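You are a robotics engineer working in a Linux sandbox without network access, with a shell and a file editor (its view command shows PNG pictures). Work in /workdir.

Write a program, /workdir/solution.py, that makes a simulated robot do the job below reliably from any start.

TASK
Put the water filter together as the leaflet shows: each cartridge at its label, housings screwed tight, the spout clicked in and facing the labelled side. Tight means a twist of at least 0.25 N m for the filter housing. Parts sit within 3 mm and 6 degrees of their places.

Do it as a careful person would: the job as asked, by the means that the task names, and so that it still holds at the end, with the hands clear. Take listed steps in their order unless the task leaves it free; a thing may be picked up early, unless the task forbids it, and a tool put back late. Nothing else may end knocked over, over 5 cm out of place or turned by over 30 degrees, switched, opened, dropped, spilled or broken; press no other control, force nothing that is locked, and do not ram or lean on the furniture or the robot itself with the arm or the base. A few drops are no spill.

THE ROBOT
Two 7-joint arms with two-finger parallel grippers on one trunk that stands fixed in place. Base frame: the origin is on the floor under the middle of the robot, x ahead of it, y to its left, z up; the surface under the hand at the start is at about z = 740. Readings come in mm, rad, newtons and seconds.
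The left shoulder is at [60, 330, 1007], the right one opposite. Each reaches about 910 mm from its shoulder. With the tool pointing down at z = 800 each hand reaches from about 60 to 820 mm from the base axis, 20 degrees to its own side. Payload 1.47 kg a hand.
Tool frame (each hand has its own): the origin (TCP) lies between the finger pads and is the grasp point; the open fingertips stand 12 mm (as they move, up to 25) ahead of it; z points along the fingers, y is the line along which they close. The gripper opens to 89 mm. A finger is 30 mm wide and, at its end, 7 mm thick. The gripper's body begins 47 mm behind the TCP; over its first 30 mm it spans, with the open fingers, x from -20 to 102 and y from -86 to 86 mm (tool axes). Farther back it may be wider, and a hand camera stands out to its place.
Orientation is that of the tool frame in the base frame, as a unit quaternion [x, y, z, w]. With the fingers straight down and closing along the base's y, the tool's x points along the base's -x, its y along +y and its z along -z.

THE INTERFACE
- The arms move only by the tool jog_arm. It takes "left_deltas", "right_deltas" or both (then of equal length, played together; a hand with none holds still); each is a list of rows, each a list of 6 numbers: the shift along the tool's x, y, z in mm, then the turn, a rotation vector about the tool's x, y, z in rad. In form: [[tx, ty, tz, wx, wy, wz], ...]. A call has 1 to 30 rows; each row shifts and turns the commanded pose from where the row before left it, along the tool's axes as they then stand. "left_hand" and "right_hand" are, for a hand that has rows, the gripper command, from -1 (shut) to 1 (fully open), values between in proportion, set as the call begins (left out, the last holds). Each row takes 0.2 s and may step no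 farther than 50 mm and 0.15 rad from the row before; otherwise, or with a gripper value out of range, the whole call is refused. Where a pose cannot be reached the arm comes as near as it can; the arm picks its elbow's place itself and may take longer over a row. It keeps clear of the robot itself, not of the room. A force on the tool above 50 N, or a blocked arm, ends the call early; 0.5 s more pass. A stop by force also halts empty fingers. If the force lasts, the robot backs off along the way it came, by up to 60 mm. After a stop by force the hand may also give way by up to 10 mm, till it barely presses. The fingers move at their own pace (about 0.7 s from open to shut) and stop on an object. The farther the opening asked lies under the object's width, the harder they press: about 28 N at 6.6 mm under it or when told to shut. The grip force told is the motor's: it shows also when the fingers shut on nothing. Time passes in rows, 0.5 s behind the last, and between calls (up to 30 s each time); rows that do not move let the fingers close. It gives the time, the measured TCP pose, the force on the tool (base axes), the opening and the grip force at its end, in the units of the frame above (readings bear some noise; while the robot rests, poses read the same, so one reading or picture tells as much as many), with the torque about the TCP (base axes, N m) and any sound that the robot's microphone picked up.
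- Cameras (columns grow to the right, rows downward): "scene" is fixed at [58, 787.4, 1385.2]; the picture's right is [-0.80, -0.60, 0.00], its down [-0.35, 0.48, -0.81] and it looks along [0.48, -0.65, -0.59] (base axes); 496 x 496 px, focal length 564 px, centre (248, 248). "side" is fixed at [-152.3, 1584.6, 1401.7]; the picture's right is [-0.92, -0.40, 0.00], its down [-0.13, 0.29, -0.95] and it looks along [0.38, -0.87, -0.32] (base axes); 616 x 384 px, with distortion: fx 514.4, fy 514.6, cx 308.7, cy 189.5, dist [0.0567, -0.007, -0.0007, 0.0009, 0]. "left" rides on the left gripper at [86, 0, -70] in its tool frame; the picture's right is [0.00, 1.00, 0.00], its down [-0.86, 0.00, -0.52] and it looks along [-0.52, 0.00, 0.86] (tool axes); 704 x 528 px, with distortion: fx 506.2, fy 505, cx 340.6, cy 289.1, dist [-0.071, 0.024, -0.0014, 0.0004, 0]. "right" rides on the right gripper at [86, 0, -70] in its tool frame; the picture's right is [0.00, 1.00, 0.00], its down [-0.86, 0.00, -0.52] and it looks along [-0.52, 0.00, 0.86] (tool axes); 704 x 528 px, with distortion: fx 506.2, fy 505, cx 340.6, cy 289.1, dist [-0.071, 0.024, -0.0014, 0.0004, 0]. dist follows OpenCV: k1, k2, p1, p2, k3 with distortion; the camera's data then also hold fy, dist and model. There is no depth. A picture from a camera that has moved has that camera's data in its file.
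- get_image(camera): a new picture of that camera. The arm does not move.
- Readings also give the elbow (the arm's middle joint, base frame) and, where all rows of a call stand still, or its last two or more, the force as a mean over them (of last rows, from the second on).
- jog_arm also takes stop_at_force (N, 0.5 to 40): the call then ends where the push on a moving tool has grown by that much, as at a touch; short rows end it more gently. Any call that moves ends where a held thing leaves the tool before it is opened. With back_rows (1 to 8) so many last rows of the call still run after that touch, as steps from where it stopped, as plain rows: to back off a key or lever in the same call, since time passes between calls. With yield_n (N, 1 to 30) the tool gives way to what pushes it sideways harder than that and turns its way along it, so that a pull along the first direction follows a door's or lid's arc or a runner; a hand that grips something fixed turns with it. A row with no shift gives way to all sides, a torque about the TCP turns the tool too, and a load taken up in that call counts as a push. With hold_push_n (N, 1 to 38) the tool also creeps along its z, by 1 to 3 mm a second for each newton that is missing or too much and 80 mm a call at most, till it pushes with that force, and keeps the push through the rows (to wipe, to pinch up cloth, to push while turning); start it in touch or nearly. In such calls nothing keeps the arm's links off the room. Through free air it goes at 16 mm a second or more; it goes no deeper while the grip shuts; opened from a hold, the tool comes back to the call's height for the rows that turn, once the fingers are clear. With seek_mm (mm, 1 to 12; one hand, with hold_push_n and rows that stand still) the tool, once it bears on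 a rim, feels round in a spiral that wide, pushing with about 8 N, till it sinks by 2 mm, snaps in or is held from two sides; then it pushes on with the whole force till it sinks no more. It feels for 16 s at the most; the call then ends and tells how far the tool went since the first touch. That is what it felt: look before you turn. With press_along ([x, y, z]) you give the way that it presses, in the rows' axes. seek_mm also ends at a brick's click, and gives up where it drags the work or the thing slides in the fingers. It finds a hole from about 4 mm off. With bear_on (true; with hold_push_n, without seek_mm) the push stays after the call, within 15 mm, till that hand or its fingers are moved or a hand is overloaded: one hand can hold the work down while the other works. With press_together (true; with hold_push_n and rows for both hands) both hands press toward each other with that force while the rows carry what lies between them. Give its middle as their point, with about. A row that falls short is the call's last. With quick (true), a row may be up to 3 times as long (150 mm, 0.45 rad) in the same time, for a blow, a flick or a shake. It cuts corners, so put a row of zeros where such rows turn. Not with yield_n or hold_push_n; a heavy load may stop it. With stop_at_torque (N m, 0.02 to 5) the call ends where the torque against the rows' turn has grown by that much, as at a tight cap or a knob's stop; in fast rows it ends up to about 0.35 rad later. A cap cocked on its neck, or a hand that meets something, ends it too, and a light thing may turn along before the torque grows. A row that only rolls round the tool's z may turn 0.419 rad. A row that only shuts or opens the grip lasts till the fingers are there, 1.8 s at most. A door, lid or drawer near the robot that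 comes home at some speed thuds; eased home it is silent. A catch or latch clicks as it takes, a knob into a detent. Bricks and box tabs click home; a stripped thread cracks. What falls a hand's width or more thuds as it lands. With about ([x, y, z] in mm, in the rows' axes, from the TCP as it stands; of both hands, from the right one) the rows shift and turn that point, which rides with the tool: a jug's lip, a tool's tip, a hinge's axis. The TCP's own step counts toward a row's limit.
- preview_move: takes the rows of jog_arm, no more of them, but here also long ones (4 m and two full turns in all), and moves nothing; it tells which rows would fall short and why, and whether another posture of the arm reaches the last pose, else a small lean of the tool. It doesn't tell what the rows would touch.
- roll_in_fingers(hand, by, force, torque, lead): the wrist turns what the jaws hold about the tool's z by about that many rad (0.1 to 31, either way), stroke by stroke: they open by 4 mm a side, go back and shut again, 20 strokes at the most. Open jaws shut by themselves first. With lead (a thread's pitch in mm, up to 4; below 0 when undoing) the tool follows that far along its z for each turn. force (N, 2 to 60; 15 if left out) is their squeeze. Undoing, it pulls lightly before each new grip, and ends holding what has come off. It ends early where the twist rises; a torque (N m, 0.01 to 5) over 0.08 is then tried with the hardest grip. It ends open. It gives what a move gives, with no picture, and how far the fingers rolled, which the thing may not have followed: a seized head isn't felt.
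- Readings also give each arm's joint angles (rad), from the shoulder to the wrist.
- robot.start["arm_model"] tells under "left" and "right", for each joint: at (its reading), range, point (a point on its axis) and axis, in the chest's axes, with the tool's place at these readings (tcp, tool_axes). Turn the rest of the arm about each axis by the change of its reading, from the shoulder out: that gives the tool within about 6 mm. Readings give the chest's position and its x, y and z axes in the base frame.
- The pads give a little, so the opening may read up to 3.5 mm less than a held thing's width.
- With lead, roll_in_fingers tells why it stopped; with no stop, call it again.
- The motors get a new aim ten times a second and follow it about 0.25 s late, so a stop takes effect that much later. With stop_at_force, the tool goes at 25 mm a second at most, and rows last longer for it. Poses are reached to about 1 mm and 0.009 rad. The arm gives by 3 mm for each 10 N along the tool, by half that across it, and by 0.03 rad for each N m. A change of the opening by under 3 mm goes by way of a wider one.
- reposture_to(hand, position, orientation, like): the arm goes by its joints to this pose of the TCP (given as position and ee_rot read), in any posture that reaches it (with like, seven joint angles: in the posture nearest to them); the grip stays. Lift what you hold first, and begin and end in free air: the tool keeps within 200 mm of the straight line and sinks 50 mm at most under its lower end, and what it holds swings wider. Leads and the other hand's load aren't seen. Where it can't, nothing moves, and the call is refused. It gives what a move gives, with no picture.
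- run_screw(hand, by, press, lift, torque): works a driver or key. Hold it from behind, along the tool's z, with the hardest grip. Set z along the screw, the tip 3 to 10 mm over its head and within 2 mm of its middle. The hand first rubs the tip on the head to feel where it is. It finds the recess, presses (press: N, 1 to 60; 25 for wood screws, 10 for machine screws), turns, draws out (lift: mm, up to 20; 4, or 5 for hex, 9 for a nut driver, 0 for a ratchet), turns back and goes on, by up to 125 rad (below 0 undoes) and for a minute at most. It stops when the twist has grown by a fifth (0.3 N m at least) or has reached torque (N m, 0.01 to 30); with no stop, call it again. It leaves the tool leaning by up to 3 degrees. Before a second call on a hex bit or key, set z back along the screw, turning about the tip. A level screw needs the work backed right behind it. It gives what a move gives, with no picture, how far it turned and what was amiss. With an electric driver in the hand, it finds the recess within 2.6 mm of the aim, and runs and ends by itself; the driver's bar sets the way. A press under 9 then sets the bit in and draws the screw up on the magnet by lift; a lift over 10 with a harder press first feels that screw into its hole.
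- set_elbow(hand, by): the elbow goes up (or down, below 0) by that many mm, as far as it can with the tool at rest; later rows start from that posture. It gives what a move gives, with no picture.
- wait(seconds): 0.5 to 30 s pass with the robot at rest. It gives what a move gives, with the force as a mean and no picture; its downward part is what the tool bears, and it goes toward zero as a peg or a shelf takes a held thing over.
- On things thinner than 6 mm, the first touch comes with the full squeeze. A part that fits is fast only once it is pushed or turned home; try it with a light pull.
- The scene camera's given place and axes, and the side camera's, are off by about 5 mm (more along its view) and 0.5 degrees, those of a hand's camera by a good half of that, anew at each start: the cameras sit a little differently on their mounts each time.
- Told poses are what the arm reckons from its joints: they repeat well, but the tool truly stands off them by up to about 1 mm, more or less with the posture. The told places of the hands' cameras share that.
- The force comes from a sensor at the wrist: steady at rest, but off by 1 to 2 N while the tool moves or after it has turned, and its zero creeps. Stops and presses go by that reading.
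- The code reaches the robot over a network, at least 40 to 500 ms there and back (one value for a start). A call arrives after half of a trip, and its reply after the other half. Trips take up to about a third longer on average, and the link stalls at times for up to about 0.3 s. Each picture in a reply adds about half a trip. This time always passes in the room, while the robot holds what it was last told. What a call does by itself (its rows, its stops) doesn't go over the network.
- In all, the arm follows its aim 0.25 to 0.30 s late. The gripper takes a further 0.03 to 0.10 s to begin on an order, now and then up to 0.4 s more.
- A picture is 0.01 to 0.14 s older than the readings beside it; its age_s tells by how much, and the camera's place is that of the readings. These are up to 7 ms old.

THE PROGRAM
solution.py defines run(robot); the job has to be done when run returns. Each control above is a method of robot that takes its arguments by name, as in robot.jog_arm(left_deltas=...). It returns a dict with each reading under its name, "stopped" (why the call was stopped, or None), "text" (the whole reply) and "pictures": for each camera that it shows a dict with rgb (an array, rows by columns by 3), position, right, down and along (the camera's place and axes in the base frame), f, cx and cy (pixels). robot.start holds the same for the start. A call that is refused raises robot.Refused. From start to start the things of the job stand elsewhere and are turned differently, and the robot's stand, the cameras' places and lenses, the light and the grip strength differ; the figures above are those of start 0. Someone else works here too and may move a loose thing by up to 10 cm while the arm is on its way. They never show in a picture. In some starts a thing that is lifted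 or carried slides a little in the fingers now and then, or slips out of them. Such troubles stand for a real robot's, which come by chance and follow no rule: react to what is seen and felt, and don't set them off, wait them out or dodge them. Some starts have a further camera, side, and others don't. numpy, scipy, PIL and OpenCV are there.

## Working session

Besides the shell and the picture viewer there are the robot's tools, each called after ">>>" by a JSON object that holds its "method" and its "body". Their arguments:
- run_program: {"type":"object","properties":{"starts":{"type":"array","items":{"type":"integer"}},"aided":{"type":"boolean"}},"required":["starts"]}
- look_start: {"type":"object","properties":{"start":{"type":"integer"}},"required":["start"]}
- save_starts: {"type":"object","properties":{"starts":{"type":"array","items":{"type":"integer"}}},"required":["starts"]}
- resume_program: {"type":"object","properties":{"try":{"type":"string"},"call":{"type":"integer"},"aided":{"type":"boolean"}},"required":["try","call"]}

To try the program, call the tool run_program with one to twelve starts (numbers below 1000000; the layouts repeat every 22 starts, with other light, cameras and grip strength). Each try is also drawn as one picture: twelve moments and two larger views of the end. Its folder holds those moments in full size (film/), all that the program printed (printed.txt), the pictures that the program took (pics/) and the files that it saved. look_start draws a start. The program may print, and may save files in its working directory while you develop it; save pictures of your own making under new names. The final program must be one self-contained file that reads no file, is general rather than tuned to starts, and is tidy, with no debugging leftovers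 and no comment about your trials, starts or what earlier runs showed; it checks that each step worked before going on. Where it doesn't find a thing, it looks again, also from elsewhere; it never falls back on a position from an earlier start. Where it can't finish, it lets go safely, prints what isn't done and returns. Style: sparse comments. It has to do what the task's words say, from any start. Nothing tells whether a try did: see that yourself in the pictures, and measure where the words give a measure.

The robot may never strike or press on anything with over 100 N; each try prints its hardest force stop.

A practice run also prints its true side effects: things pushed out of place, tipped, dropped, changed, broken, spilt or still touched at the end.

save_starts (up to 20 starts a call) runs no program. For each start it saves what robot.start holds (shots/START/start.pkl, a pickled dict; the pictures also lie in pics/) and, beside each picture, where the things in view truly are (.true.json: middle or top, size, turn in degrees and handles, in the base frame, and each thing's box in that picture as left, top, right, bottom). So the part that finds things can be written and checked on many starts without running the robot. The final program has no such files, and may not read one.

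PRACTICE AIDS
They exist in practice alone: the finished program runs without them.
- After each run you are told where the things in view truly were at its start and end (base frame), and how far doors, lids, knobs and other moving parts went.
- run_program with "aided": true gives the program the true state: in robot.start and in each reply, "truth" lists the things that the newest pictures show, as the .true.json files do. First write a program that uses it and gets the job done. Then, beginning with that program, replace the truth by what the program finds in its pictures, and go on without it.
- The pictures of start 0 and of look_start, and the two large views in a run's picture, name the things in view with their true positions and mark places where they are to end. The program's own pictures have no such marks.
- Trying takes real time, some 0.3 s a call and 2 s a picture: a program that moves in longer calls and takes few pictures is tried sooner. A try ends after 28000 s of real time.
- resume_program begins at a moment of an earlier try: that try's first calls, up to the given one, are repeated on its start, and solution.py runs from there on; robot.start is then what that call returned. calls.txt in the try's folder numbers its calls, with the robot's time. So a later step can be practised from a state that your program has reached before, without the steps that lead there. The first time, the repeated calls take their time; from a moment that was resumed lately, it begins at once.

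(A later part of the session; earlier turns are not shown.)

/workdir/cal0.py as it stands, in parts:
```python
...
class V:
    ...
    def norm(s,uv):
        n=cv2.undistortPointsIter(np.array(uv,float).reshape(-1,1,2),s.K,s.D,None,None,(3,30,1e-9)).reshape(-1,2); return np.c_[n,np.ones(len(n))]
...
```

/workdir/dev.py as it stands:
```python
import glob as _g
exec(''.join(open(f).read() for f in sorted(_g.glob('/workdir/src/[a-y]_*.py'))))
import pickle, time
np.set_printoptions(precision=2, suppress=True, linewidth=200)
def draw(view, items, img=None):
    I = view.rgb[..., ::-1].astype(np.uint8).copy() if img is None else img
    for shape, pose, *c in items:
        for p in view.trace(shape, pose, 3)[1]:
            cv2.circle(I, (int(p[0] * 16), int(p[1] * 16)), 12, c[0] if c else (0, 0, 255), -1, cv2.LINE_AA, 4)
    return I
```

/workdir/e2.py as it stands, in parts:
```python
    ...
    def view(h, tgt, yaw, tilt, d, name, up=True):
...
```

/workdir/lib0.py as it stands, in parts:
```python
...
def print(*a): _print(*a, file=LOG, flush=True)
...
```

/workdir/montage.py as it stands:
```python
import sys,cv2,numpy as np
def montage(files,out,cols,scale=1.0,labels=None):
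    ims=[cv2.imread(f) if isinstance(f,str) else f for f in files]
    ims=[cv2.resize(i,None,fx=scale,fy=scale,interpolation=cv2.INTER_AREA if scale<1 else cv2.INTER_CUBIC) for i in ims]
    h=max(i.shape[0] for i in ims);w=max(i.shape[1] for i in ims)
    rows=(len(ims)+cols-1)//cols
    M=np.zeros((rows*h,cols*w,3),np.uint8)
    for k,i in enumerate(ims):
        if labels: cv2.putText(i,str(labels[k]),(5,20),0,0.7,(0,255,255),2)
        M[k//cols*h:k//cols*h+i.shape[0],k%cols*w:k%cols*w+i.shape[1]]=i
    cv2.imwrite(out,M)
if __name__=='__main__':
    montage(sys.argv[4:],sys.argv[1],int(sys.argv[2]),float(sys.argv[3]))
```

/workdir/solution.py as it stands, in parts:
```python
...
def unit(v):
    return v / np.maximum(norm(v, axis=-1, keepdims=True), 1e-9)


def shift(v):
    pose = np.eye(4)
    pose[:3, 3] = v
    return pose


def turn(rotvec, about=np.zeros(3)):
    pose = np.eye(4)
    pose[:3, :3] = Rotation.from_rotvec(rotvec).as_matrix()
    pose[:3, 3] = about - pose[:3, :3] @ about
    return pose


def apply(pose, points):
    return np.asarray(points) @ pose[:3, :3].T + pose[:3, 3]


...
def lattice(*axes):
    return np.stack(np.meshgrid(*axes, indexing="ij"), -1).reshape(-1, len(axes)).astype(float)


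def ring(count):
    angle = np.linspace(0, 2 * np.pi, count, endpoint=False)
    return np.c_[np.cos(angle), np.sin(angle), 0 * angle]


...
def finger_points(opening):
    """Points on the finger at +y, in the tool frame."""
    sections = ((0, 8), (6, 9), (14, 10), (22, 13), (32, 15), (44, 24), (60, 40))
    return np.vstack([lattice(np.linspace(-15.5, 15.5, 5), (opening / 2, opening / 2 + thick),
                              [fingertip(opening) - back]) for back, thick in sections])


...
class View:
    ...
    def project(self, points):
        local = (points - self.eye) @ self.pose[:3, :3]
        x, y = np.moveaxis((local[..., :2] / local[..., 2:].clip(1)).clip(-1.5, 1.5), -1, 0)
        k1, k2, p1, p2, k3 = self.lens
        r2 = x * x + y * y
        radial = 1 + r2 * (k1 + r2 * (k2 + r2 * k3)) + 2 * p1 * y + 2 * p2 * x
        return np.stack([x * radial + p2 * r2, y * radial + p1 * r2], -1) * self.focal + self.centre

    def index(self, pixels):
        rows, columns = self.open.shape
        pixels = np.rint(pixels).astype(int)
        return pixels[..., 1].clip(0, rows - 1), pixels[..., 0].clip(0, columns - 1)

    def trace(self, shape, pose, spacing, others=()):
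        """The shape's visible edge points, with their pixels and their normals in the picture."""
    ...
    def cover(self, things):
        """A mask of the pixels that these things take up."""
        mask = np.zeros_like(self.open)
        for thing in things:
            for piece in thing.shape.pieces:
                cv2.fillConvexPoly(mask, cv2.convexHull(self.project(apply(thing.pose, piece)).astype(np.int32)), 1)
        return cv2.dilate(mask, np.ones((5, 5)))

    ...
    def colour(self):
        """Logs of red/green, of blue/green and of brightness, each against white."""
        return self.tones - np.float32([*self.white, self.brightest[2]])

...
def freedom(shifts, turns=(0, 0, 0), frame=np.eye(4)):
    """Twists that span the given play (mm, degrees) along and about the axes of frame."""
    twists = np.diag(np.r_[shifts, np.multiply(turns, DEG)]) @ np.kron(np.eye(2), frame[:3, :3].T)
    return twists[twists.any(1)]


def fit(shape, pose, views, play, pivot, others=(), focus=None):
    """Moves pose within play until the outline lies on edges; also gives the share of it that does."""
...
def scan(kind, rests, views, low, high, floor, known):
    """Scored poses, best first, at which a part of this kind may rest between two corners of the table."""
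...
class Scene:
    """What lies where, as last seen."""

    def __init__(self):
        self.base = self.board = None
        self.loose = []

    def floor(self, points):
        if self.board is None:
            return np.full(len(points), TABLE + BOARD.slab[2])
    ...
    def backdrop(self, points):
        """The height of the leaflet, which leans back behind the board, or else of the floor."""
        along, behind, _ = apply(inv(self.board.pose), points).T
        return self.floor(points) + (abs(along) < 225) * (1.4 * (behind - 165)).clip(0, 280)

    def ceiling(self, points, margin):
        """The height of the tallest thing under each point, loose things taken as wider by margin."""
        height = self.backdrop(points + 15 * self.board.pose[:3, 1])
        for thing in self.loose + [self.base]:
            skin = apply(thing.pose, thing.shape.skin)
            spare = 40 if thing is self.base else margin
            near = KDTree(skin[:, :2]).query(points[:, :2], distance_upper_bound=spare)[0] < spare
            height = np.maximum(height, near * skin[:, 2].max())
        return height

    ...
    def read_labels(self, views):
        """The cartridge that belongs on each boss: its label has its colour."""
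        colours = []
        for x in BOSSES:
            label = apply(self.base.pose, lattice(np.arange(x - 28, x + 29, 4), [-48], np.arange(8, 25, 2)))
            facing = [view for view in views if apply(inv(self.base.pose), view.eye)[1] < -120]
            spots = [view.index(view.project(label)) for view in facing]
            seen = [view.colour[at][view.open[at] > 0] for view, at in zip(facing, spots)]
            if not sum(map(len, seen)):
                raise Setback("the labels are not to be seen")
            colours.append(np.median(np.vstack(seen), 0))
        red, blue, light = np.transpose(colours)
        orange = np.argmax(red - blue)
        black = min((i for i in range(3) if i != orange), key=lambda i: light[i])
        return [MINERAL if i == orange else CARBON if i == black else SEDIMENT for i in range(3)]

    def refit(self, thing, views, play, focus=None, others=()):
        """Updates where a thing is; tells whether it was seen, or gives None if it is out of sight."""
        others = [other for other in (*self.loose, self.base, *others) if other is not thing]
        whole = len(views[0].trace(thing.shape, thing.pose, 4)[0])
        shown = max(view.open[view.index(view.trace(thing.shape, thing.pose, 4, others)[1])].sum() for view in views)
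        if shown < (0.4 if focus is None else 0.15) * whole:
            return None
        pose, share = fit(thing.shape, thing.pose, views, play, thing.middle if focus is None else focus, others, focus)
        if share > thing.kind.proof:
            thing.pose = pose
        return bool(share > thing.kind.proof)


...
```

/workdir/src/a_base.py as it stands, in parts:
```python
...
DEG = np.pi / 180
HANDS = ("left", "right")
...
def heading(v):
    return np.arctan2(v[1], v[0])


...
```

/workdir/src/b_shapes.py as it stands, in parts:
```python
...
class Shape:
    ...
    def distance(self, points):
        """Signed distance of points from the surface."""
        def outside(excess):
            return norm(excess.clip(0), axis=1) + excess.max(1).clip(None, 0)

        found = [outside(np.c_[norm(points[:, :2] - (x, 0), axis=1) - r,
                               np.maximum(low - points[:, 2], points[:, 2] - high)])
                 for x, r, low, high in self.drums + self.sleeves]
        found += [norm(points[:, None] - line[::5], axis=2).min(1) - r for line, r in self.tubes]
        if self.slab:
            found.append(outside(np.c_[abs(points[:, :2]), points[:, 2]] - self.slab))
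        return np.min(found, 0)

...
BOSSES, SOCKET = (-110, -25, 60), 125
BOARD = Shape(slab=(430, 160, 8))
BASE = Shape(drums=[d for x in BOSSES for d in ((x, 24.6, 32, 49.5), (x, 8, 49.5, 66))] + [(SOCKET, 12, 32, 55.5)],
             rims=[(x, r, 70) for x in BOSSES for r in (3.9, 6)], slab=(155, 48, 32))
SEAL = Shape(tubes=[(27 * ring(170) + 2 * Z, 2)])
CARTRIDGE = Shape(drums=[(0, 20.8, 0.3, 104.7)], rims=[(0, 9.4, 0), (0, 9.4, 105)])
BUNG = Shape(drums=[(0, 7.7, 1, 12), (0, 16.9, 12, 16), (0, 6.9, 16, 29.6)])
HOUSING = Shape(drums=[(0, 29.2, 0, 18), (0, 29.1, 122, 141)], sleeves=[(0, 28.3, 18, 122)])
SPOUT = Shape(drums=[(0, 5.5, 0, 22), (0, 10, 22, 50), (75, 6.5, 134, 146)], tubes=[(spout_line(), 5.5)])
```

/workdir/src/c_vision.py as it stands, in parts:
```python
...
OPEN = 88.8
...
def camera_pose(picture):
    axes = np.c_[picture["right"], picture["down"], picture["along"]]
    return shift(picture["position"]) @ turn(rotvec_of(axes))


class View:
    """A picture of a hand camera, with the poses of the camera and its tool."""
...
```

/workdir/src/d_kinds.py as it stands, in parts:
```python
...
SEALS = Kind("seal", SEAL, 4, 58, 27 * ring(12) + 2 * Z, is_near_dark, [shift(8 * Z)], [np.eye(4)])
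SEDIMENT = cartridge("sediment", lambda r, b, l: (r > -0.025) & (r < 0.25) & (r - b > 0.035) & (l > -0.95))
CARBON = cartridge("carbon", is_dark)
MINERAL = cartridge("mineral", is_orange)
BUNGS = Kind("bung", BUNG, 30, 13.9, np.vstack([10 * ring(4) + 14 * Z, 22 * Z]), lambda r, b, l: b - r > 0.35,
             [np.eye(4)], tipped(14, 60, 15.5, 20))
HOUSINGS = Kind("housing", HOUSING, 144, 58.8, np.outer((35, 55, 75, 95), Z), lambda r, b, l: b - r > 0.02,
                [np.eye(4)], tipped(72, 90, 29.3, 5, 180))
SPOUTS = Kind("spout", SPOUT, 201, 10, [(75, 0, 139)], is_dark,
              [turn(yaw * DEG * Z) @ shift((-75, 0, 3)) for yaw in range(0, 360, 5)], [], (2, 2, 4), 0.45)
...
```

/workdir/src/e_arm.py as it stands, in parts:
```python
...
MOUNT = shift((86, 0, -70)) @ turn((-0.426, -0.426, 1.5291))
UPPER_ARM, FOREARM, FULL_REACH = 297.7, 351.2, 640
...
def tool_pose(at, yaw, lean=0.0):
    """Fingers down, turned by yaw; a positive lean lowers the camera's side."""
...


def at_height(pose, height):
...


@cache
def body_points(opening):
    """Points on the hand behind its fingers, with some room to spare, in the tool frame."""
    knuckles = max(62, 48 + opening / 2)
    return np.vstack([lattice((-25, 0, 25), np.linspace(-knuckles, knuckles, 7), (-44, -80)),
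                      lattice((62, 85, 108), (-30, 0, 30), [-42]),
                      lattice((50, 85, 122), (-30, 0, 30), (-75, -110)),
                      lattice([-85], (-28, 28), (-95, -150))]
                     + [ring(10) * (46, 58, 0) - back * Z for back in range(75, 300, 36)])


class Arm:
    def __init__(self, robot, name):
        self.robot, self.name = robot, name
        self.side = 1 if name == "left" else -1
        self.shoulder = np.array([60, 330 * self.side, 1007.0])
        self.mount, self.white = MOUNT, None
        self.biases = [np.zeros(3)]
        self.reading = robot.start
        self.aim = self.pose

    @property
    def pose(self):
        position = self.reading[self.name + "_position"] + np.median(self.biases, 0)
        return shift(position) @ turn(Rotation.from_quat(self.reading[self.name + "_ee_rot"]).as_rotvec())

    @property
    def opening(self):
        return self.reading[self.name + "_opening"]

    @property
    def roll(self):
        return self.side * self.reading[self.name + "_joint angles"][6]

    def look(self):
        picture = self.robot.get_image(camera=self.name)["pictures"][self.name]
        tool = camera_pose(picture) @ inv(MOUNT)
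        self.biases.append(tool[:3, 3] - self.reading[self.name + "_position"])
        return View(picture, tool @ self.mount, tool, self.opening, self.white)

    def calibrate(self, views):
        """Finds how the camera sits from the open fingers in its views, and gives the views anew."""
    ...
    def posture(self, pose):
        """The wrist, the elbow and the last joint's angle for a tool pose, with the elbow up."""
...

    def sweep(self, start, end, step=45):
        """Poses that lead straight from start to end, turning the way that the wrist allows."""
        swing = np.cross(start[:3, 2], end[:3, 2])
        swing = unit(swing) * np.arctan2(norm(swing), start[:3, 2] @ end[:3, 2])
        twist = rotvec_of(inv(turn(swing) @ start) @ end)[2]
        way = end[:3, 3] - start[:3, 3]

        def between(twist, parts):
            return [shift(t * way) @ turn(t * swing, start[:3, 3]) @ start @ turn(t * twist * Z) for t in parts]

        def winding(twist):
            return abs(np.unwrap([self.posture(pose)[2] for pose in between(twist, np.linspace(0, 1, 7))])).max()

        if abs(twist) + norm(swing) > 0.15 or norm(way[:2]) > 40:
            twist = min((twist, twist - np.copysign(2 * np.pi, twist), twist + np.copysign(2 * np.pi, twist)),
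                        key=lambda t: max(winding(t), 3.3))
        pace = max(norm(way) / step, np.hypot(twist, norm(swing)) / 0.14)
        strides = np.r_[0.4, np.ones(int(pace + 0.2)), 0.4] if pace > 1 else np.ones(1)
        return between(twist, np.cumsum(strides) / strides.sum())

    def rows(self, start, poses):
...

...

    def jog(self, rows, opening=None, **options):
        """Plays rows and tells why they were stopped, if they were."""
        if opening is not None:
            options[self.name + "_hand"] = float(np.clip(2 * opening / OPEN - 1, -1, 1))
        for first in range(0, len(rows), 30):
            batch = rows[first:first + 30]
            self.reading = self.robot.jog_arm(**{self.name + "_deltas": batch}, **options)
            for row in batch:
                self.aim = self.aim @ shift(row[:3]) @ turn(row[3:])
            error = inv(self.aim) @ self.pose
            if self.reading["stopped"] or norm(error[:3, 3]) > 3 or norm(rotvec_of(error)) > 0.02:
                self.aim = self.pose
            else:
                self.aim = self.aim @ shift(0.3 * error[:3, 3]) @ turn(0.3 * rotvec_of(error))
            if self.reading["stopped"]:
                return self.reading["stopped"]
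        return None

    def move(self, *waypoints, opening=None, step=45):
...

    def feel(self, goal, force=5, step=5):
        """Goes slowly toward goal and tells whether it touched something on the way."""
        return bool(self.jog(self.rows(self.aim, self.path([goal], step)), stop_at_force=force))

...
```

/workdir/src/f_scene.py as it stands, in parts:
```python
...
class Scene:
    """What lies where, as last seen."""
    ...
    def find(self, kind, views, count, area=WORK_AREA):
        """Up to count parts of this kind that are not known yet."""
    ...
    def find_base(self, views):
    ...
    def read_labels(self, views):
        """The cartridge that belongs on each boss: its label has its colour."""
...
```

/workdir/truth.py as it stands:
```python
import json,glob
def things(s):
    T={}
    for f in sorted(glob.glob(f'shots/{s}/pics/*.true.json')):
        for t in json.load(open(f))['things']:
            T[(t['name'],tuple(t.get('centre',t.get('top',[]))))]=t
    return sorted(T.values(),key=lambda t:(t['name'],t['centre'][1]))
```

```bash
cd /workdir
cat > tmp/a.py <<'E'
from dev import *
import montage
ims=[]
for i in (10,11,12,27,28,29,30,31,32):
    d=pickle.load(open(sorted(_ for _ in __import__('glob').glob('runs/004_start14/v*.pkl'))[i],'rb'))
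    ims.append(d['pic']['rgb'][...,::-1].copy())
print(d.keys(), d['truth'][0])
montage.montage(ims,'tmp/m.png',3,0.7,labels=(10,11,12,27,28,29,30,31,32))
for s in range(22):
    st=pickle.load(open(f'shots/{s}/start.pkl','rb'))
    print(s,st['left_position'],st['right_position'],st['right_elbow'],st['left_ee_rot'])
E
./py tmp/a.py
```

```text
dict_keys(['pic', 'hand', 'pose', 'truth']) {'name': 'housing seal', 'centre': [718.0, 165.0, 758.0], 'size': [58.0, 58.0, 4.0], 'yaw': -90.0, 'tilt': 0, 'foot_top_z': [756.0, 760.0]}
0 [422.0, 189.7, 1082.7] [430.3, -169.8, 1067.7] [87.1, -423.1, 1288.1] [0.0, 1.0, 0.0, 0.0]
1 [367.3, 137.4, 1093.9] [356.1, -163.7, 1091.4] [32.9, -433.9, 1284.0] [-0.001, 1.0, 0.0, 0.0]
2 [449.0, 112.5, 1033.1] [422.6, -187.2, 1082.5] [83.0, -441.0, 1281.9] [0.0, 1.0, 0.0, 0.0]
3 [449.9, 297.7, 1048.3] [371.9, -123.6, 1071.2] [26.0, -374.0, 1299.0] [0.001, 1.0, -0.001, 0.0]
4 [447.3, 236.2, 1046.7] [355.1, -164.3, 1096.6] [21.0, -423.0, 1287.0] [-0.001, 1.0, 0.0, 0.001]
5 [370.9, 125.9, 1122.9] [357.9, -158.9, 1120.2] [39.0, -428.1, 1287.0] [0.0, 1.0, 0.0, 0.0]
6 [426.4, 179.7, 1079.5] [403.6, -226.6, 1072.8] [42.1, -449.1, 1279.0] [0.0, 1.0, 0.0, 0.0]
7 [374.0, 115.7, 1074.3] [384.3, -257.8, 1063.3] [42.9, -504.9, 1247.1] [0.0, 1.0, -0.001, 0.001]
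8 [361.1, 151.8, 1099.0] [423.2, -187.0, 1067.8] [84.0, -444.0, 1281.1] [0.0, 1.0, 0.0, 0.0]
9 [447.0, 120.7, 1041.7] [420.7, -192.4, 1066.6] [81.1, -448.9, 1278.9] [-0.001, 1.0, 0.0, 0.0]
10 [482.0, 92.0, 1069.1] [393.7, -243.0, 1098.3] [58.0, -489.0, 1259.0] [0.0, 1.0, 0.0, 0.0]
11 [318.7, 33.4, 1135.2] [394.4, -240.8, 1092.9] [59.0, -488.1, 1259.0] [-0.001, 1.0, 0.001, 0.0]
12 [414.8, 205.4, 1039.5] [400.9, -230.0, 1107.6] [63.1, -472.9, 1268.0] [0.0, 1.0, 0.0, 0.0]
13 [440.6, 140.3, 1058.3] [387.0, -253.6, 1099.6] [52.0, -497.9, 1253.0] [0.0, 1.0, 0.0, 0.0]
14 [357.2, 160.6, 1128.8] [363.7, -146.0, 1087.5] [33.0, -412.1, 1292.0] [0.0, 1.0, 0.0, 0.0]
15 [370.7, 125.4, 1120.5] [363.8, -144.9, 1127.4] [43.0, -412.0, 1293.1] [0.0, 1.0, 0.0, 0.0]
16 [376.0, 109.7, 1107.3] [395.9, -240.6, 1087.6] [41.9, -468.9, 1270.1] [-0.001, 1.0, 0.0, -0.001]
17 [370.1, 127.8, 1089.4] [361.6, -150.4, 1134.0] [32.0, -403.9, 1294.0] [0.0, 1.0, 0.0, 0.0]
18 [404.1, 224.0, 1069.6] [378.0, -100.0, 1102.1] [43.1, -359.0, 1303.0] [0.002, 1.0, 0.001, 0.0]
19 [375.8, 109.0, 1102.9] [337.2, -199.7, 1130.9] [22.0, -462.1, 1271.1] [0.0, 1.0, 0.0, 0.001]
20 [362.4, 148.0, 1085.2] [439.5, -145.6, 1063.1] [92.0, -394.3, 1296.1] [0.0, 1.0, 0.0, 0.0]
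21 [393.7, 243.2, 1101.9] [437.5, -151.3, 1031.5] [69.0, -366.0, 1302.0] [-0.002, 1.0, -0.001, -0.001]
```

View /workdir/tmp/m.png

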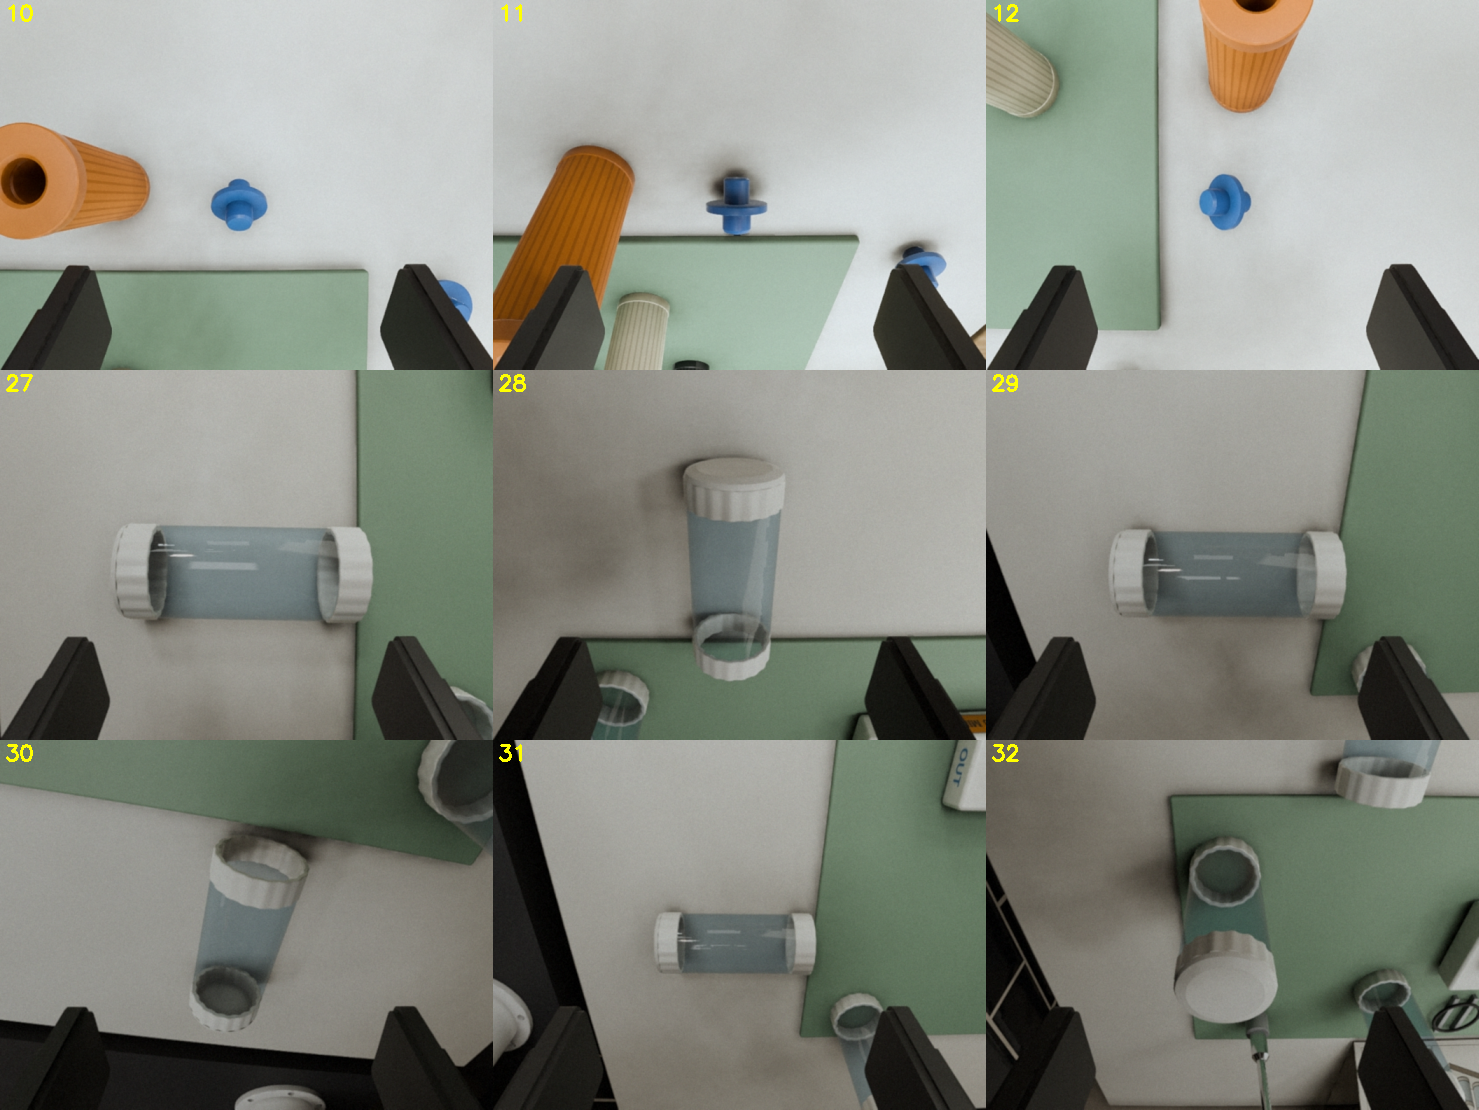

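```bash
cd /workdir && cat > tmp/a.py <<'E'
from dev import *
from truth import things
import montage, sys
class R: pass
for s in (1,6,13,19):
    pics=pickle.load(open(f'runs/007_start{s}/survey.pkl','rb'))
    r=R(); r.start=pickle.load(open(f'shots/{s}/start.pkl','rb'))
    T=things(s)
    views=[]
    t0=time.time()
    sc=Scene()
    for h in HANDS:
        a=Arm(r,h)
        vs=[View(p,camera_pose(p),camera_pose(p)@inv(MOUNT),OPEN) for hh,p in pics if hh==h]
        views+=a.calibrate(vs)
        if h=='left': sc.find_base(views)
    print(s,'base',sc.base.pose[:3,3],heading(sc.base.pose[:3,0])/DEG,'board',sc.board.pose[:3,3],[k.name for k in sc.read_labels(views)],round(time.time()-t0,1))
    for kind,n in ((BUNGS,3),(HOUSINGS,3),(MINERAL,1),(CARBON,1),(SPOUTS,1),(SEALS,3),(SEDIMENT,1)):
        t0=time.time()
        f=sc.find(kind,views,n); sc.loose+=f
        out=[]
        for p in f:
            m=p.middle+(p.pose[:3,0]*36 if kind is SPOUTS else 0)
            c=[t for t in T if kind.name.split()[0] in t['name'] and (kind is not HOUSINGS or 'seal' not in t['name'])]
            t=min(c,key=lambda t:norm(t['centre']-m)) if c else None
            out.append((m-t['centre']).round(1) if t else m)
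        print('  ',kind.name,len(f),n,*out,round(time.time()-t0,1))
    if s==6: montage.montage([draw(v,[(t.shape,t.pose) for t in sc.loose+[sc.base,sc.board]]) for v in views],'tmp/m.png',3,0.8)
E
./py tmp/a.py
```

```text
1 base [592.7   65.98 744.63] -89.89642983263361 board [613.64  63.51 736.63] ['sediment cartridge', 'carbon cartridge', 'mineral cartridge'] 54.1
   bung 3 3 [-0.9  0.1 -2.8] [-0.7  0.4 -4.3] [-1.1  0.8 -3.1] 0.9
   housing 1 3 [ 2.7  0.4 -2.7] 4.8
   mineral cartridge 1 1 [-1.6  0.1 -3.4] 0.3
   carbon cartridge 1 1 [-1.9 -0.7 -2.9] 0.4
   spout 1 1 [-5.  -0.2 -4.6] 11.9
   seal 3 3 [-0.2  1.  -4.1] [-0.9  0.3 -2.9] [-1.5  0.9 -3.2] 0.3
   sediment cartridge 1 1 [-1.2 -0.9 -0.7] 0.5
6 base [594.55  63.4  744.97] -90.12570768167654 board [614.97  64.54 736.97] ['sediment cartridge', 'carbon cartridge', 'mineral cartridge'] 53.3
   bung 3 3 [ 2.3  0.4 -3.2] [ 0.  -2.2 -3.1] [ 3.1  0.2 -3.8] 0.5
   housing 3 3 [-0.4  0.  -0.7] [-1.2 -0.2  0.3] [-0.4  0.1  0.1] 1.6
   mineral cartridge 1 1 [ 2.5 -0.4 -3.7] 0.2
   carbon cartridge 1 1 [ 1.4  0.4 -3.1] 0.2
   spout 1 1 [-0.5  0.  -4.3] 9.2
   seal 3 3 [-2.5 -1.3  1.5] [ 3.1 -1.8 -5.5] [-0.4 -2.3 -1.8] 0.3
   sediment cartridge 1 1 [ 1.5 -0.1 -5.1] 6.2
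13 base [592.03  15.47 743.85] -90.24417145184727 board [612.8   13.8  735.85] ['sediment cartridge', 'carbon cartridge', 'mineral cartridge'] 50.5
   bung 3 3 [ 1.1 -0.6 -3.9] [-0.  -0.7 -3.5] [ 0.2 -1.2 -2.8] 0.6
   housing 3 3 [-2.5 -0.3 -0.9] [-2.2  0.3 -2. ] [-2.  -0.   0.1] 1.5
   mineral cartridge 1 1 [-0.3 -0.2 -2.4] 0.3
   carbon cartridge 1 1 [ 0.1  0.5 -4. ] 0.3
   spout 1 1 [-53.  424.   -4.6] 9.9
   seal 3 3 [ 0.3 -0.7 -6.1] [ 0.3 -1.1 -3.9] [-2.2 -0.  -4.2] 0.4
   sediment cartridge 1 1 [ 0.5 -0.3 -2.7] 0.6
19 base [593.7   63.47 746.54] -90.11824258715701 board [614.46  63.85 738.54] ['sediment cartridge', 'carbon cartridge', 'mineral cartridge'] 56.0
   bung 3 3 [ 1.9 -0.6 -2. ] [ 1.5 -0.3 -3. ] [ 1.9 -0.2 -2. ] 0.3
   housing 3 3 [-1.   0.6  0. ] [-1.7 -0.2  1.2] [-0.8  0.2 -0.4] 1.3
   mineral cartridge 1 1 [ 1.1 -0.9 -1.6] 0.2
   carbon cartridge 1 1 [ 1.1  0.1 -2.1] 0.2
   spout 1 1 [-3.3 -0.3 -1.7] 10.3
   seal 3 3 [-2.8 -1.8  1.8] [ 1.7 -1.9 -2.9] [-1.1 -2.7  0.1] 0.3
   sediment cartridge 1 1 [ 431.3 -450.7   31. ] 0.7
```

View /workdir/tmp/m.png

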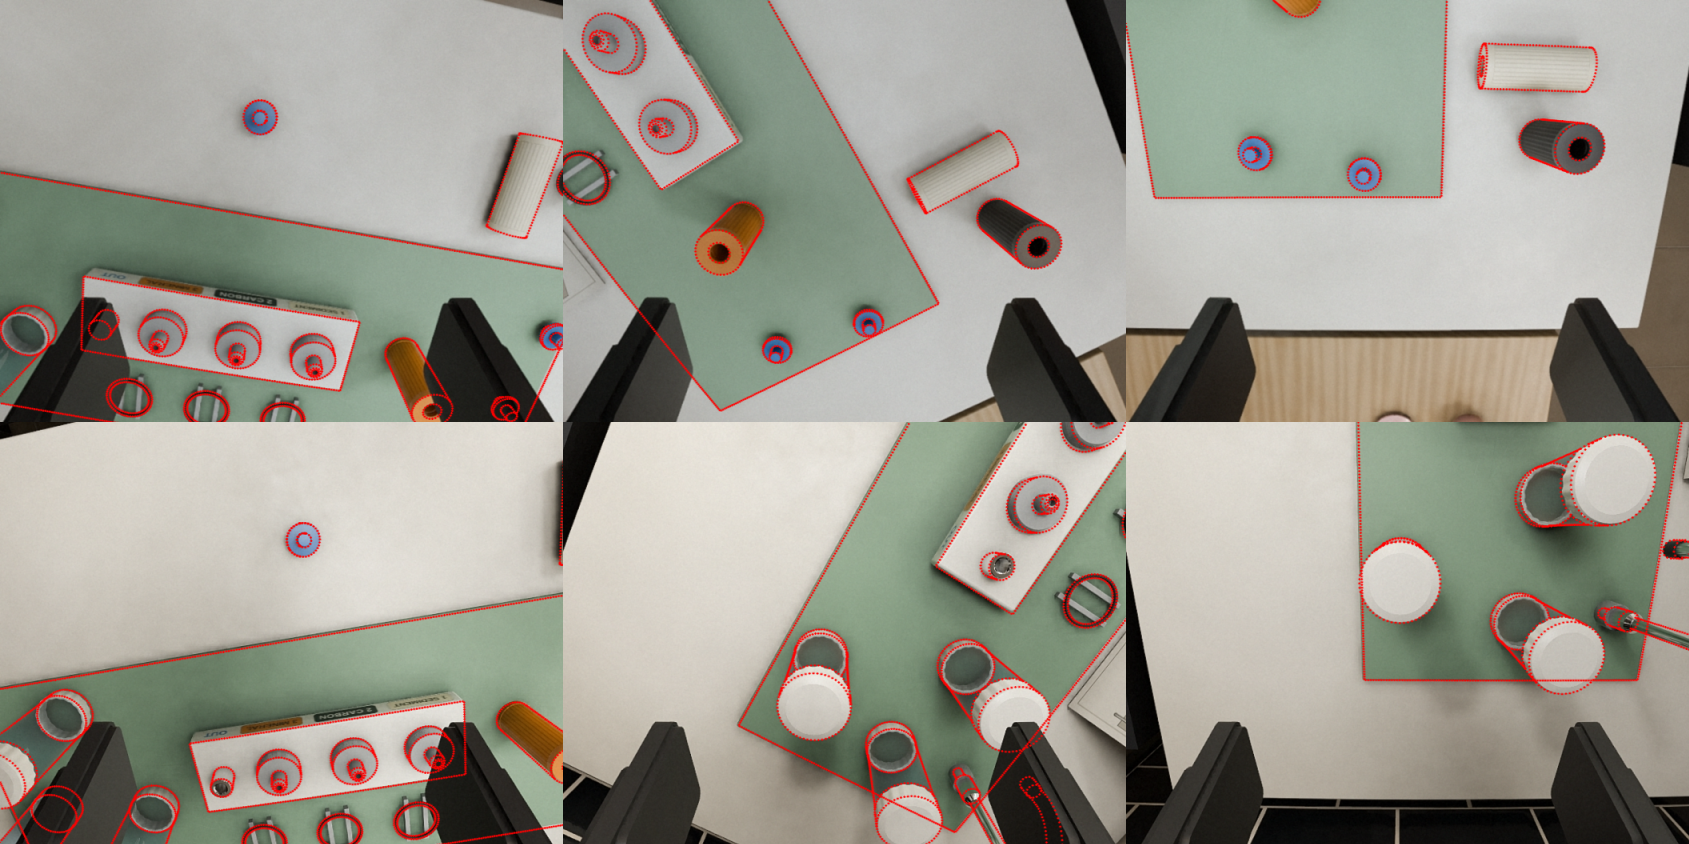

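```bash
cd /workdir && python3 - <<'E'
import re
def sub(f,a,b):
    s=open(f).read(); assert s.count(a)==1,(f,a); open(f,'w').write(s.replace(a,b))
sub('src/b_shapes.py','''        """Signed distance of points from the surface."""''','''        """Signed distance of points from the surface; all that lies under a tube counts as taken."""''')
sub('src/b_shapes.py','''        found += [norm(points[:, None] - line[::5], axis=2).min(1) - r for line, r in self.tubes]''',
'''        found += [norm((points[:, None] - line[::10]).clip(None, (0, 0, 0)).clip(0), axis=2).min(1) - r for line, r in self.tubes]''')
sub('src/b_shapes.py','''        found += [norm((points[:, None] - line[::10]).clip(None, (0, 0, 0)).clip(0), axis=2).min(1) - r for line, r in self.tubes]''',
'''        found += [norm((points[:, None] - line[::10]).clip((-np.inf, -np.inf, 0)), axis=2).min(1) - r
                  for line, r in self.tubes]''')
E
cat > src/d_kinds.py <<'E'
# ---------------------------------------------------------------- parts


@dataclass
class Hold:
    """A grip on a point of a part: so far behind the fingertips, across this width, asking for this opening."""
    point: tuple
    bite: float
    width: float
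    asked: float = 0

    @property
    def opening(self):
        return self.width + 18


@dataclass(eq=False)
class Kind:
    name: str
    shape: Shape
    middle: float
    core: list  # points that show its tint
    tint: callable
    rests: list  # ways to rest on the floor, upright first
    holds: list
    side_holds: list = ()
    seat: float = 0  # height of its foot over the base's foot when it is put in
    entry: float = 0  # height over the seat at which it is still free
    slack: float = 3.5
    yaws: range = range(0, 360, 5)
    proof: float = 0.55


def rest(middle, tilt, height):
    return shift(height * Z) @ turn(tilt * DEG * Y) @ shift(-middle * Z)


def is_dark(red, blue, light):
    return (light < -0.85) & (red > -0.11) & (red < 0.3)


def is_cream(red, blue, light):
    return (red > -0.025) & (red < 0.25) & (red - blue > 0.035) & (light > -0.95)


def is_orange(red, blue, light):
    return (red > 0.22) & (red - blue > 0.45)


def is_near_dark(red, blue, light):
    return cv2.dilate((light < cv2.blur(light, (21, 21)) - 0.3).astype(np.uint8), np.ones((5, 5))) > 0


def cartridge(name, tint):
    return Kind(name + " cartridge", CARTRIDGE, 52.5, np.outer((15, 40, 65, 90), Z), tint,
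                rests=[UPRIGHT, rest(52.5, 90, 20.7)], yaws=range(0, 180, 6), seat=50, entry=30,
                holds=[Hold((0, 0, 79), 24, 41.5), Hold((0, 0, 92), 15, 41.5)],
                side_holds=[Hold((0, 0, 76), 10, 41.5)])


UPRIGHT = np.eye(4)
SEALS = Kind("seal", SEAL, 2, 27 * ring(12) + 2 * Z, is_near_dark,
             rests=[shift(8 * Z), UPRIGHT], seat=32, entry=32, slack=10, holds=[Hold((0, 0, 2), 4.5, 58, 54)])
SEDIMENT = cartridge("sediment", is_cream)
CARBON = cartridge("carbon", is_dark)
MINERAL = cartridge("mineral", is_orange)
BUNGS = Kind("bung", BUNG, 14, np.vstack([10 * ring(4) + 14 * Z, 22 * Z]), lambda red, blue, light: blue - red > 0.35,
             rests=[UPRIGHT, rest(14, 60, 15.5), rest(14, 127, 15), rest(14, 180, 16)], yaws=range(0, 360, 20),
             seat=143, entry=24, holds=[Hold((0, 0, 23), 4.5, 13.9)], side_holds=[Hold((0, 0, 14), 4.5, 33.5)])
HOUSINGS = Kind("housing", HOUSING, 70, np.outer((35, 55, 75, 95), Z), lambda red, blue, light: blue - red > 0.02,
                rests=[UPRIGHT, rest(70, 90, 29.3)], yaws=range(0, 180, 5), seat=45.5, entry=138,
                holds=[Hold((0, 0, 122), 22, 58.8), Hold((0, 0, 132), 12, 58.8)],
                side_holds=[Hold((0, 0, 94), 17, 57)])
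SPOUTS = Kind("spout", SPOUT, 100, [(75, 0, 139)], is_dark, rests=[shift((-75, 0, 3))], proof=0.45,
              seat=34, entry=32, holds=[Hold((46, 0, 182), 24, 10.5)])
BASES = Kind("base", BASE, 35, [(x, -48, 16) for x in BOSSES], lambda *colour: 3 * is_orange(*colour),
             rests=[UPRIGHT], yaws=range(-150, -29, 2), proof=0.45, holds=[])


@dataclass(eq=False)
class Thing:
    shape: Shape
    pose: np.ndarray
    kind: Kind = None

    @property
    def foot(self):
        return self.pose[:3, 3]

    @property
    def axis(self):
        return self.pose[:3, 2]

    @property
    def middle(self):
        return apply(self.pose, self.kind.middle * Z)

    @property
    def skin(self):
        return apply(self.pose, self.shape.skin)

    @property
    def upright(self):
        return self.axis[2] > 0.9

    @property
    def spins(self):
        """Whether it is the same however it is turned about the vertical."""
        return abs(self.axis[2]) > 0.99 and self.kind not in (SPOUTS, BASES)

    @property
    def yaw(self):
        return heading(self.pose[:3, 1]) - np.pi / 2

    def play(self, across, up):
        """The ways in which a resting thing may differ from where it is taken to be."""
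        sway = (0, 0, 0) if self.spins else {SPOUTS: (1.5, 1.5, 3), BASES: (0, 0, across / 5)}.get(self.kind, (0, 3, 5))
        return freedom((across, across, up), sway, turn(self.yaw * Z))

    def flipped(self):
        return Thing(self.shape, self.pose @ turn(np.pi * X, self.kind.middle * Z), self.kind)

    def distance(self, points):
        return self.shape.distance(apply(inv(self.pose), points))


E
cat > src/f_scene.py <<'E'
# ---------------------------------------------------------------- the scene

TABLE, TABLE_HALF_WIDTH = 740, 595


class Scene:
    """What lies where, as last seen."""

    def __init__(self):
        self.base = self.board = None
        self.loose = []

    @property
    def centre(self):
        return self.board.foot[1] if self.board else 0.0

    @property
    def wall(self):
        """The y of the wall at the table's right end; until the table is seen, it may be right beside the arm."""
        return self.centre - TABLE_HALF_WIDTH if self.board else -400.0

    def floor(self, points):
        if self.board is None:
            return np.full(len(points), TABLE + BOARD.slab[2])
        on_board = (abs(apply(inv(self.board.pose), points)[:, :2]) < BOARD.slab[:2]).all(1)
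        return TABLE + BOARD.slab[2] * on_board

    def backdrop(self, points):
        """The height of the leaflet, which leans back behind the board, or else of the floor."""
        along, behind, _ = apply(inv(self.board.pose), points).T
        return self.floor(points) + (abs(along) < 225) * (1.4 * (behind - 158)).clip(0, 280)

    def ceiling(self, points, margin):
        """The height of the tallest thing under each point, loose things taken as wider by margin."""
        height = self.backdrop(points)
        for thing in self.loose + [self.base]:
            spare = 35 if thing is self.base else margin
            near = KDTree(thing.skin[:, :2]).query(points[:, :2], distance_upper_bound=spare)[0] < spare
            height = np.maximum(height, near * thing.skin[:, 2].max())
        return height

    def crowding(self, arm, pose, opening, part=None, load=()):
        """0 for a hand in free air, more the closer it comes to things, and infinite if it might touch them."""
        wrist, elbow, _ = arm.posture(pose)
        joints = np.linspace(wrist, elbow, 5)[:3, None] + 60 * np.vstack([ring(8), -Z])
        body = np.vstack([apply(pose, body_points(opening)), *joints])
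        hand = np.vstack([body, apply(pose, jaw_points(opening))])
        laden = np.vstack([hand, *(apply(pose, skin) for skin in load)])
        gaps = [10 * (hand[:, 2] - self.backdrop(hand)).min(), hand[:, 1].min() - self.wall - 15,
                self.base.distance(body).min() - 4, 3 * self.base.distance(hand).min() - 4]
        gaps += [4 * thing.distance(body).min() if thing is part else thing.distance(laden).min() - 5
                 for thing in self.loose if norm((thing.middle - pose[:3, 3])[:2]) < 330]
        return np.exp(np.divide(gaps, -10)).sum() * 3 if min(gaps) > 0 else np.inf

    def free_spots(self, part):
        """Level places with room around them, the best for this part first."""
        spots = apply(self.board.pose, lattice(np.arange(-400, 401, 40), np.arange(-310, 30, 40), [0]))
        spots[:, 2] = self.floor(spots)
        level = np.all([self.floor(spots + 42 * way) == spots[:, 2] for way in ring(8)], 0)
        room = np.min([thing.distance(spots + 15 * Z) for thing in self.loose + [self.base] if thing is not part], 0)
        merit = room.clip(0, 120) - 0.15 * norm(spots - part.middle, axis=1)
        return [spots[i] for i in np.argsort(-merit) if level[i] and room[i] > 55]

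    def others(self, thing):
        return [other for other in self.loose + [self.base] if other and other is not thing]

    def find(self, kind, views, count):
        """Up to count things of this kind that are not known yet."""
        if kind is BASES:
            area = (380, -350), (760, 450)
        else:
            area = (215, self.wall + 15), (self.board.foot[0] + 155, self.centre + TABLE_HALF_WIDTH)
        found = []
        for way in kind.rests[:2]:
            tried = []
            known = found + self.others(self.base if kind is BASES else None)
            rests = [way] if Thing(kind.shape, way, kind).spins else [turn(yaw * DEG * Z) @ way for yaw in kind.yaws]
            for score, pose in scan(kind, rests, views, *area, self.floor, known) if len(found) < count else ():
                part = Thing(kind.shape, pose, kind)
                if len(found) == count or len(tried) > count + 5 or score < 0.15:
                    break
                if any(norm(part.middle - middle) < 22 for middle in tried):
                    continue
                tried.append(part.middle)
                part.pose, share = fit(kind.shape, pose, views, part.play(5, 1), part.middle, known)
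                if share > kind.proof and all(other.distance(part.skin).min() > -5 for other in known + found):
                    found.append(part)
        return found

    def find_base(self, views):
        for base in self.find(BASES, views, 1):
            self.base = self.base or base
            self.base.pose = base.pose
            if self.board is None:
                guess = at_height(base.pose @ shift(20 * Y), TABLE)
                self.board = Thing(BOARD, fit(BOARD, guess, views, freedom((10, 10, 0), (0, 0, 1)), base.foot)[0])
            return True
        return False

    def read_labels(self, views):
        """The cartridge that belongs on each boss: its label has its colour."""
        colours = []
        for x in BOSSES:
            label = apply(self.base.pose, lattice(np.arange(x - 28, x + 29, 4), [-48], np.arange(8, 25, 2)))
            facing = [view for view in views if apply(inv(self.base.pose), view.eye)[1] < -150]
            spots = [view.index(view.project(label)) for view in facing]
            seen = [view.colour[at][(view.open > view.cover(self.loose))[at]] for view, at in zip(facing, spots)]
            if sum(map(len, seen)) < 40:
                return None
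            colours.append(np.median(np.vstack(seen), 0))
        red, blue, light = np.transpose(colours)
        orange = np.argmax(red - blue)
        black = min((i for i in range(3) if i != orange), key=lambda i: light[i])
        return [MINERAL if i == orange else CARBON if i == black else SEDIMENT for i in range(3)]

    def refit(self, thing, views, play, focus=None, also=()):
        """Updates where a thing is; tells whether it was seen, or gives None if it is out of sight."""
        others = self.others(thing) + list(also)
        whole = len(views[0].trace(thing.shape, thing.pose, 4)[0])
        shown = max(view.open[view.index(view.trace(thing.shape, thing.pose, 4, others)[1])].sum() for view in views)
        if shown < (0.4 if focus is None else 0.1) * whole:
            return None
        pose, share = fit(thing.shape, thing.pose, views, play, thing.middle if focus is None else focus, others, focus)
        if share > thing.kind.proof:
            thing.pose = pose
        return bool(share > thing.kind.proof)


E
python3 - <<'E'
def sub(f,a,b):
    s=open(f).read(); assert s.count(a)==1,(f,a); open(f,'w').write(s.replace(a,b))
sub('/workdir/src/e_arm.py','''@cache
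def body_points''','''def jaw_points(opening):
    return np.vstack([finger_points(opening), finger_points(opening) * (1, -1, 1)])


@cache
def body_points''')
sub('/workdir/src/e_arm.py','''    def sweep(self''','''    def within_reach(self, pose):
        """The pose, moved toward or away from the shoulder as far as the arm needs it."""
        for _ in range(30):
            wrist = self.posture(pose)[0] - self.shoulder
            if norm(wrist) < FULL_REACH and norm(wrist[:2]) > 150:
                break
            pose = shift(unit(wrist * (1, 1, 0)) * (-8 if norm(wrist[:2]) > 150 else 8)) @ pose
        return pose

    def sweep(self''')
sub('/workdir/src/e_arm.py','''    def jog(self, rows, opening=None, **options):
        """Plays rows and tells why they were stopped, if they were."""
        if opening is not None:
            options[self.name + "_hand"] = float(np.clip(2 * opening / OPEN - 1, -1, 1))
        for first in range(0, len(rows), 30):
            batch = rows[first:first + 30]
''','''    def mind_elbow(self):
        """Raises an elbow that has swung out toward the wall."""
        for _ in range(3):
            if self.elbow_room > 115 or self.posture(self.pose)[1][1] - self.reading[self.name + "_elbow"][1] < 18:
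                return
            try:
                self.reading = self.robot.set_elbow(hand=self.name, by=80)
            except self.robot.Refused:
                return

    def jog(self, rows, opening=None, **options):
        """Plays rows and tells why they were stopped, if they were."""
        if opening is not None:
            options[self.name + "_hand"] = float(np.clip(2 * opening / OPEN - 1, -1, 1))
        for first in range(0, len(rows), 30):
            batch = rows[first:first + 30]
''')
sub('/workdir/src/e_arm.py','''    def feel(self''','''    def cruise(self, *waypoints, opening=None):
        """A long move through free air, in stages while the elbow is near the wall."""
        path = self.path(list(waypoints))
        while path:
            self.mind_elbow()
            count = int(np.clip((self.elbow_room - 50) / 5, 4, 30))
            self.move(*path[:count], opening=opening, step=49)
            path = path[count:]
        self.mind_elbow()

    def feel(self''')
sub('/workdir/src/e_arm.py','''    def look(self):''','''    @property
    def elbow_room(self):
        return self.reading[self.name + "_elbow"][1] - self.scene.wall

    def look(self):''')
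sub('/workdir/src/e_arm.py','''    def __init__(self, robot, name):
        self.robot, self.name = robot, name''','''    def __init__(self, robot, name, scene):
        self.robot, self.name, self.scene = robot, name, scene''')
E
cat > e7.py <<'E'
import pickle
def run(robot):
    log = open('log.txt', 'w')
    np.set_printoptions(precision=2, suppress=True, linewidth=200)
    sc = Scene()
    arms = [Arm(robot, h, sc) for h in HANDS]
    by = [t for t in robot.start['truth'] if t['name'] == 'filter base'][0]['centre'][1]
    oj = robot.jog_arm
    def jog(**k):
        r = oj(**k)
        if 'right_deltas' in k: print('   elbow room', round(r['right_elbow'][1] - by + 595), len(k['right_deltas']), file=log)
        return r
    robot.jog_arm = jog
    def park(a): return tool_pose((340, max(a.side * 450, sc.wall + 200), 1090), a.side * 50 * DEG, -14 * DEG)
    pics = []
    arms[1].cruise(park(arms[1]))
    sc.board = Thing(BOARD, shift((613, by, 740)) @ turn(-np.pi / 2 * Z))
    for a in arms:
        for x, y, yaw in ((400, 70, 10), (600, 40, 20), (620, 270, 90), (560, 400, 40), (400, 250, 90)):
            y = max(by + a.side * y, sc.wall + 230, 90 if a.side > 0 else -999)
            az = a.side * heading(np.array([x, y, 0]) - a.shoulder)
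            g = a.within_reach(tool_pose((x, y, 1090), a.side * max(yaw * DEG, az + 0.45), -12 * DEG))
            a.cruise(g)
            v = a.look()
            print(a.name, round(a.reading['t']), a.roll, a.pose[:3, 3], a.reading[a.name + '_elbow'], file=log)
            pics.append((a.name, v.picture))
        a.cruise(park(a))
    pickle.dump((pics, robot.start), open('survey.pkl', 'wb'))
E
cat src/[a-f]_*.py e7.py > solution.py; grep -n "0.14" src/e_arm.py
```

```text
126:        pace = max(norm(way) / step, np.hypot(twist, norm(swing)) / 0.14)
```

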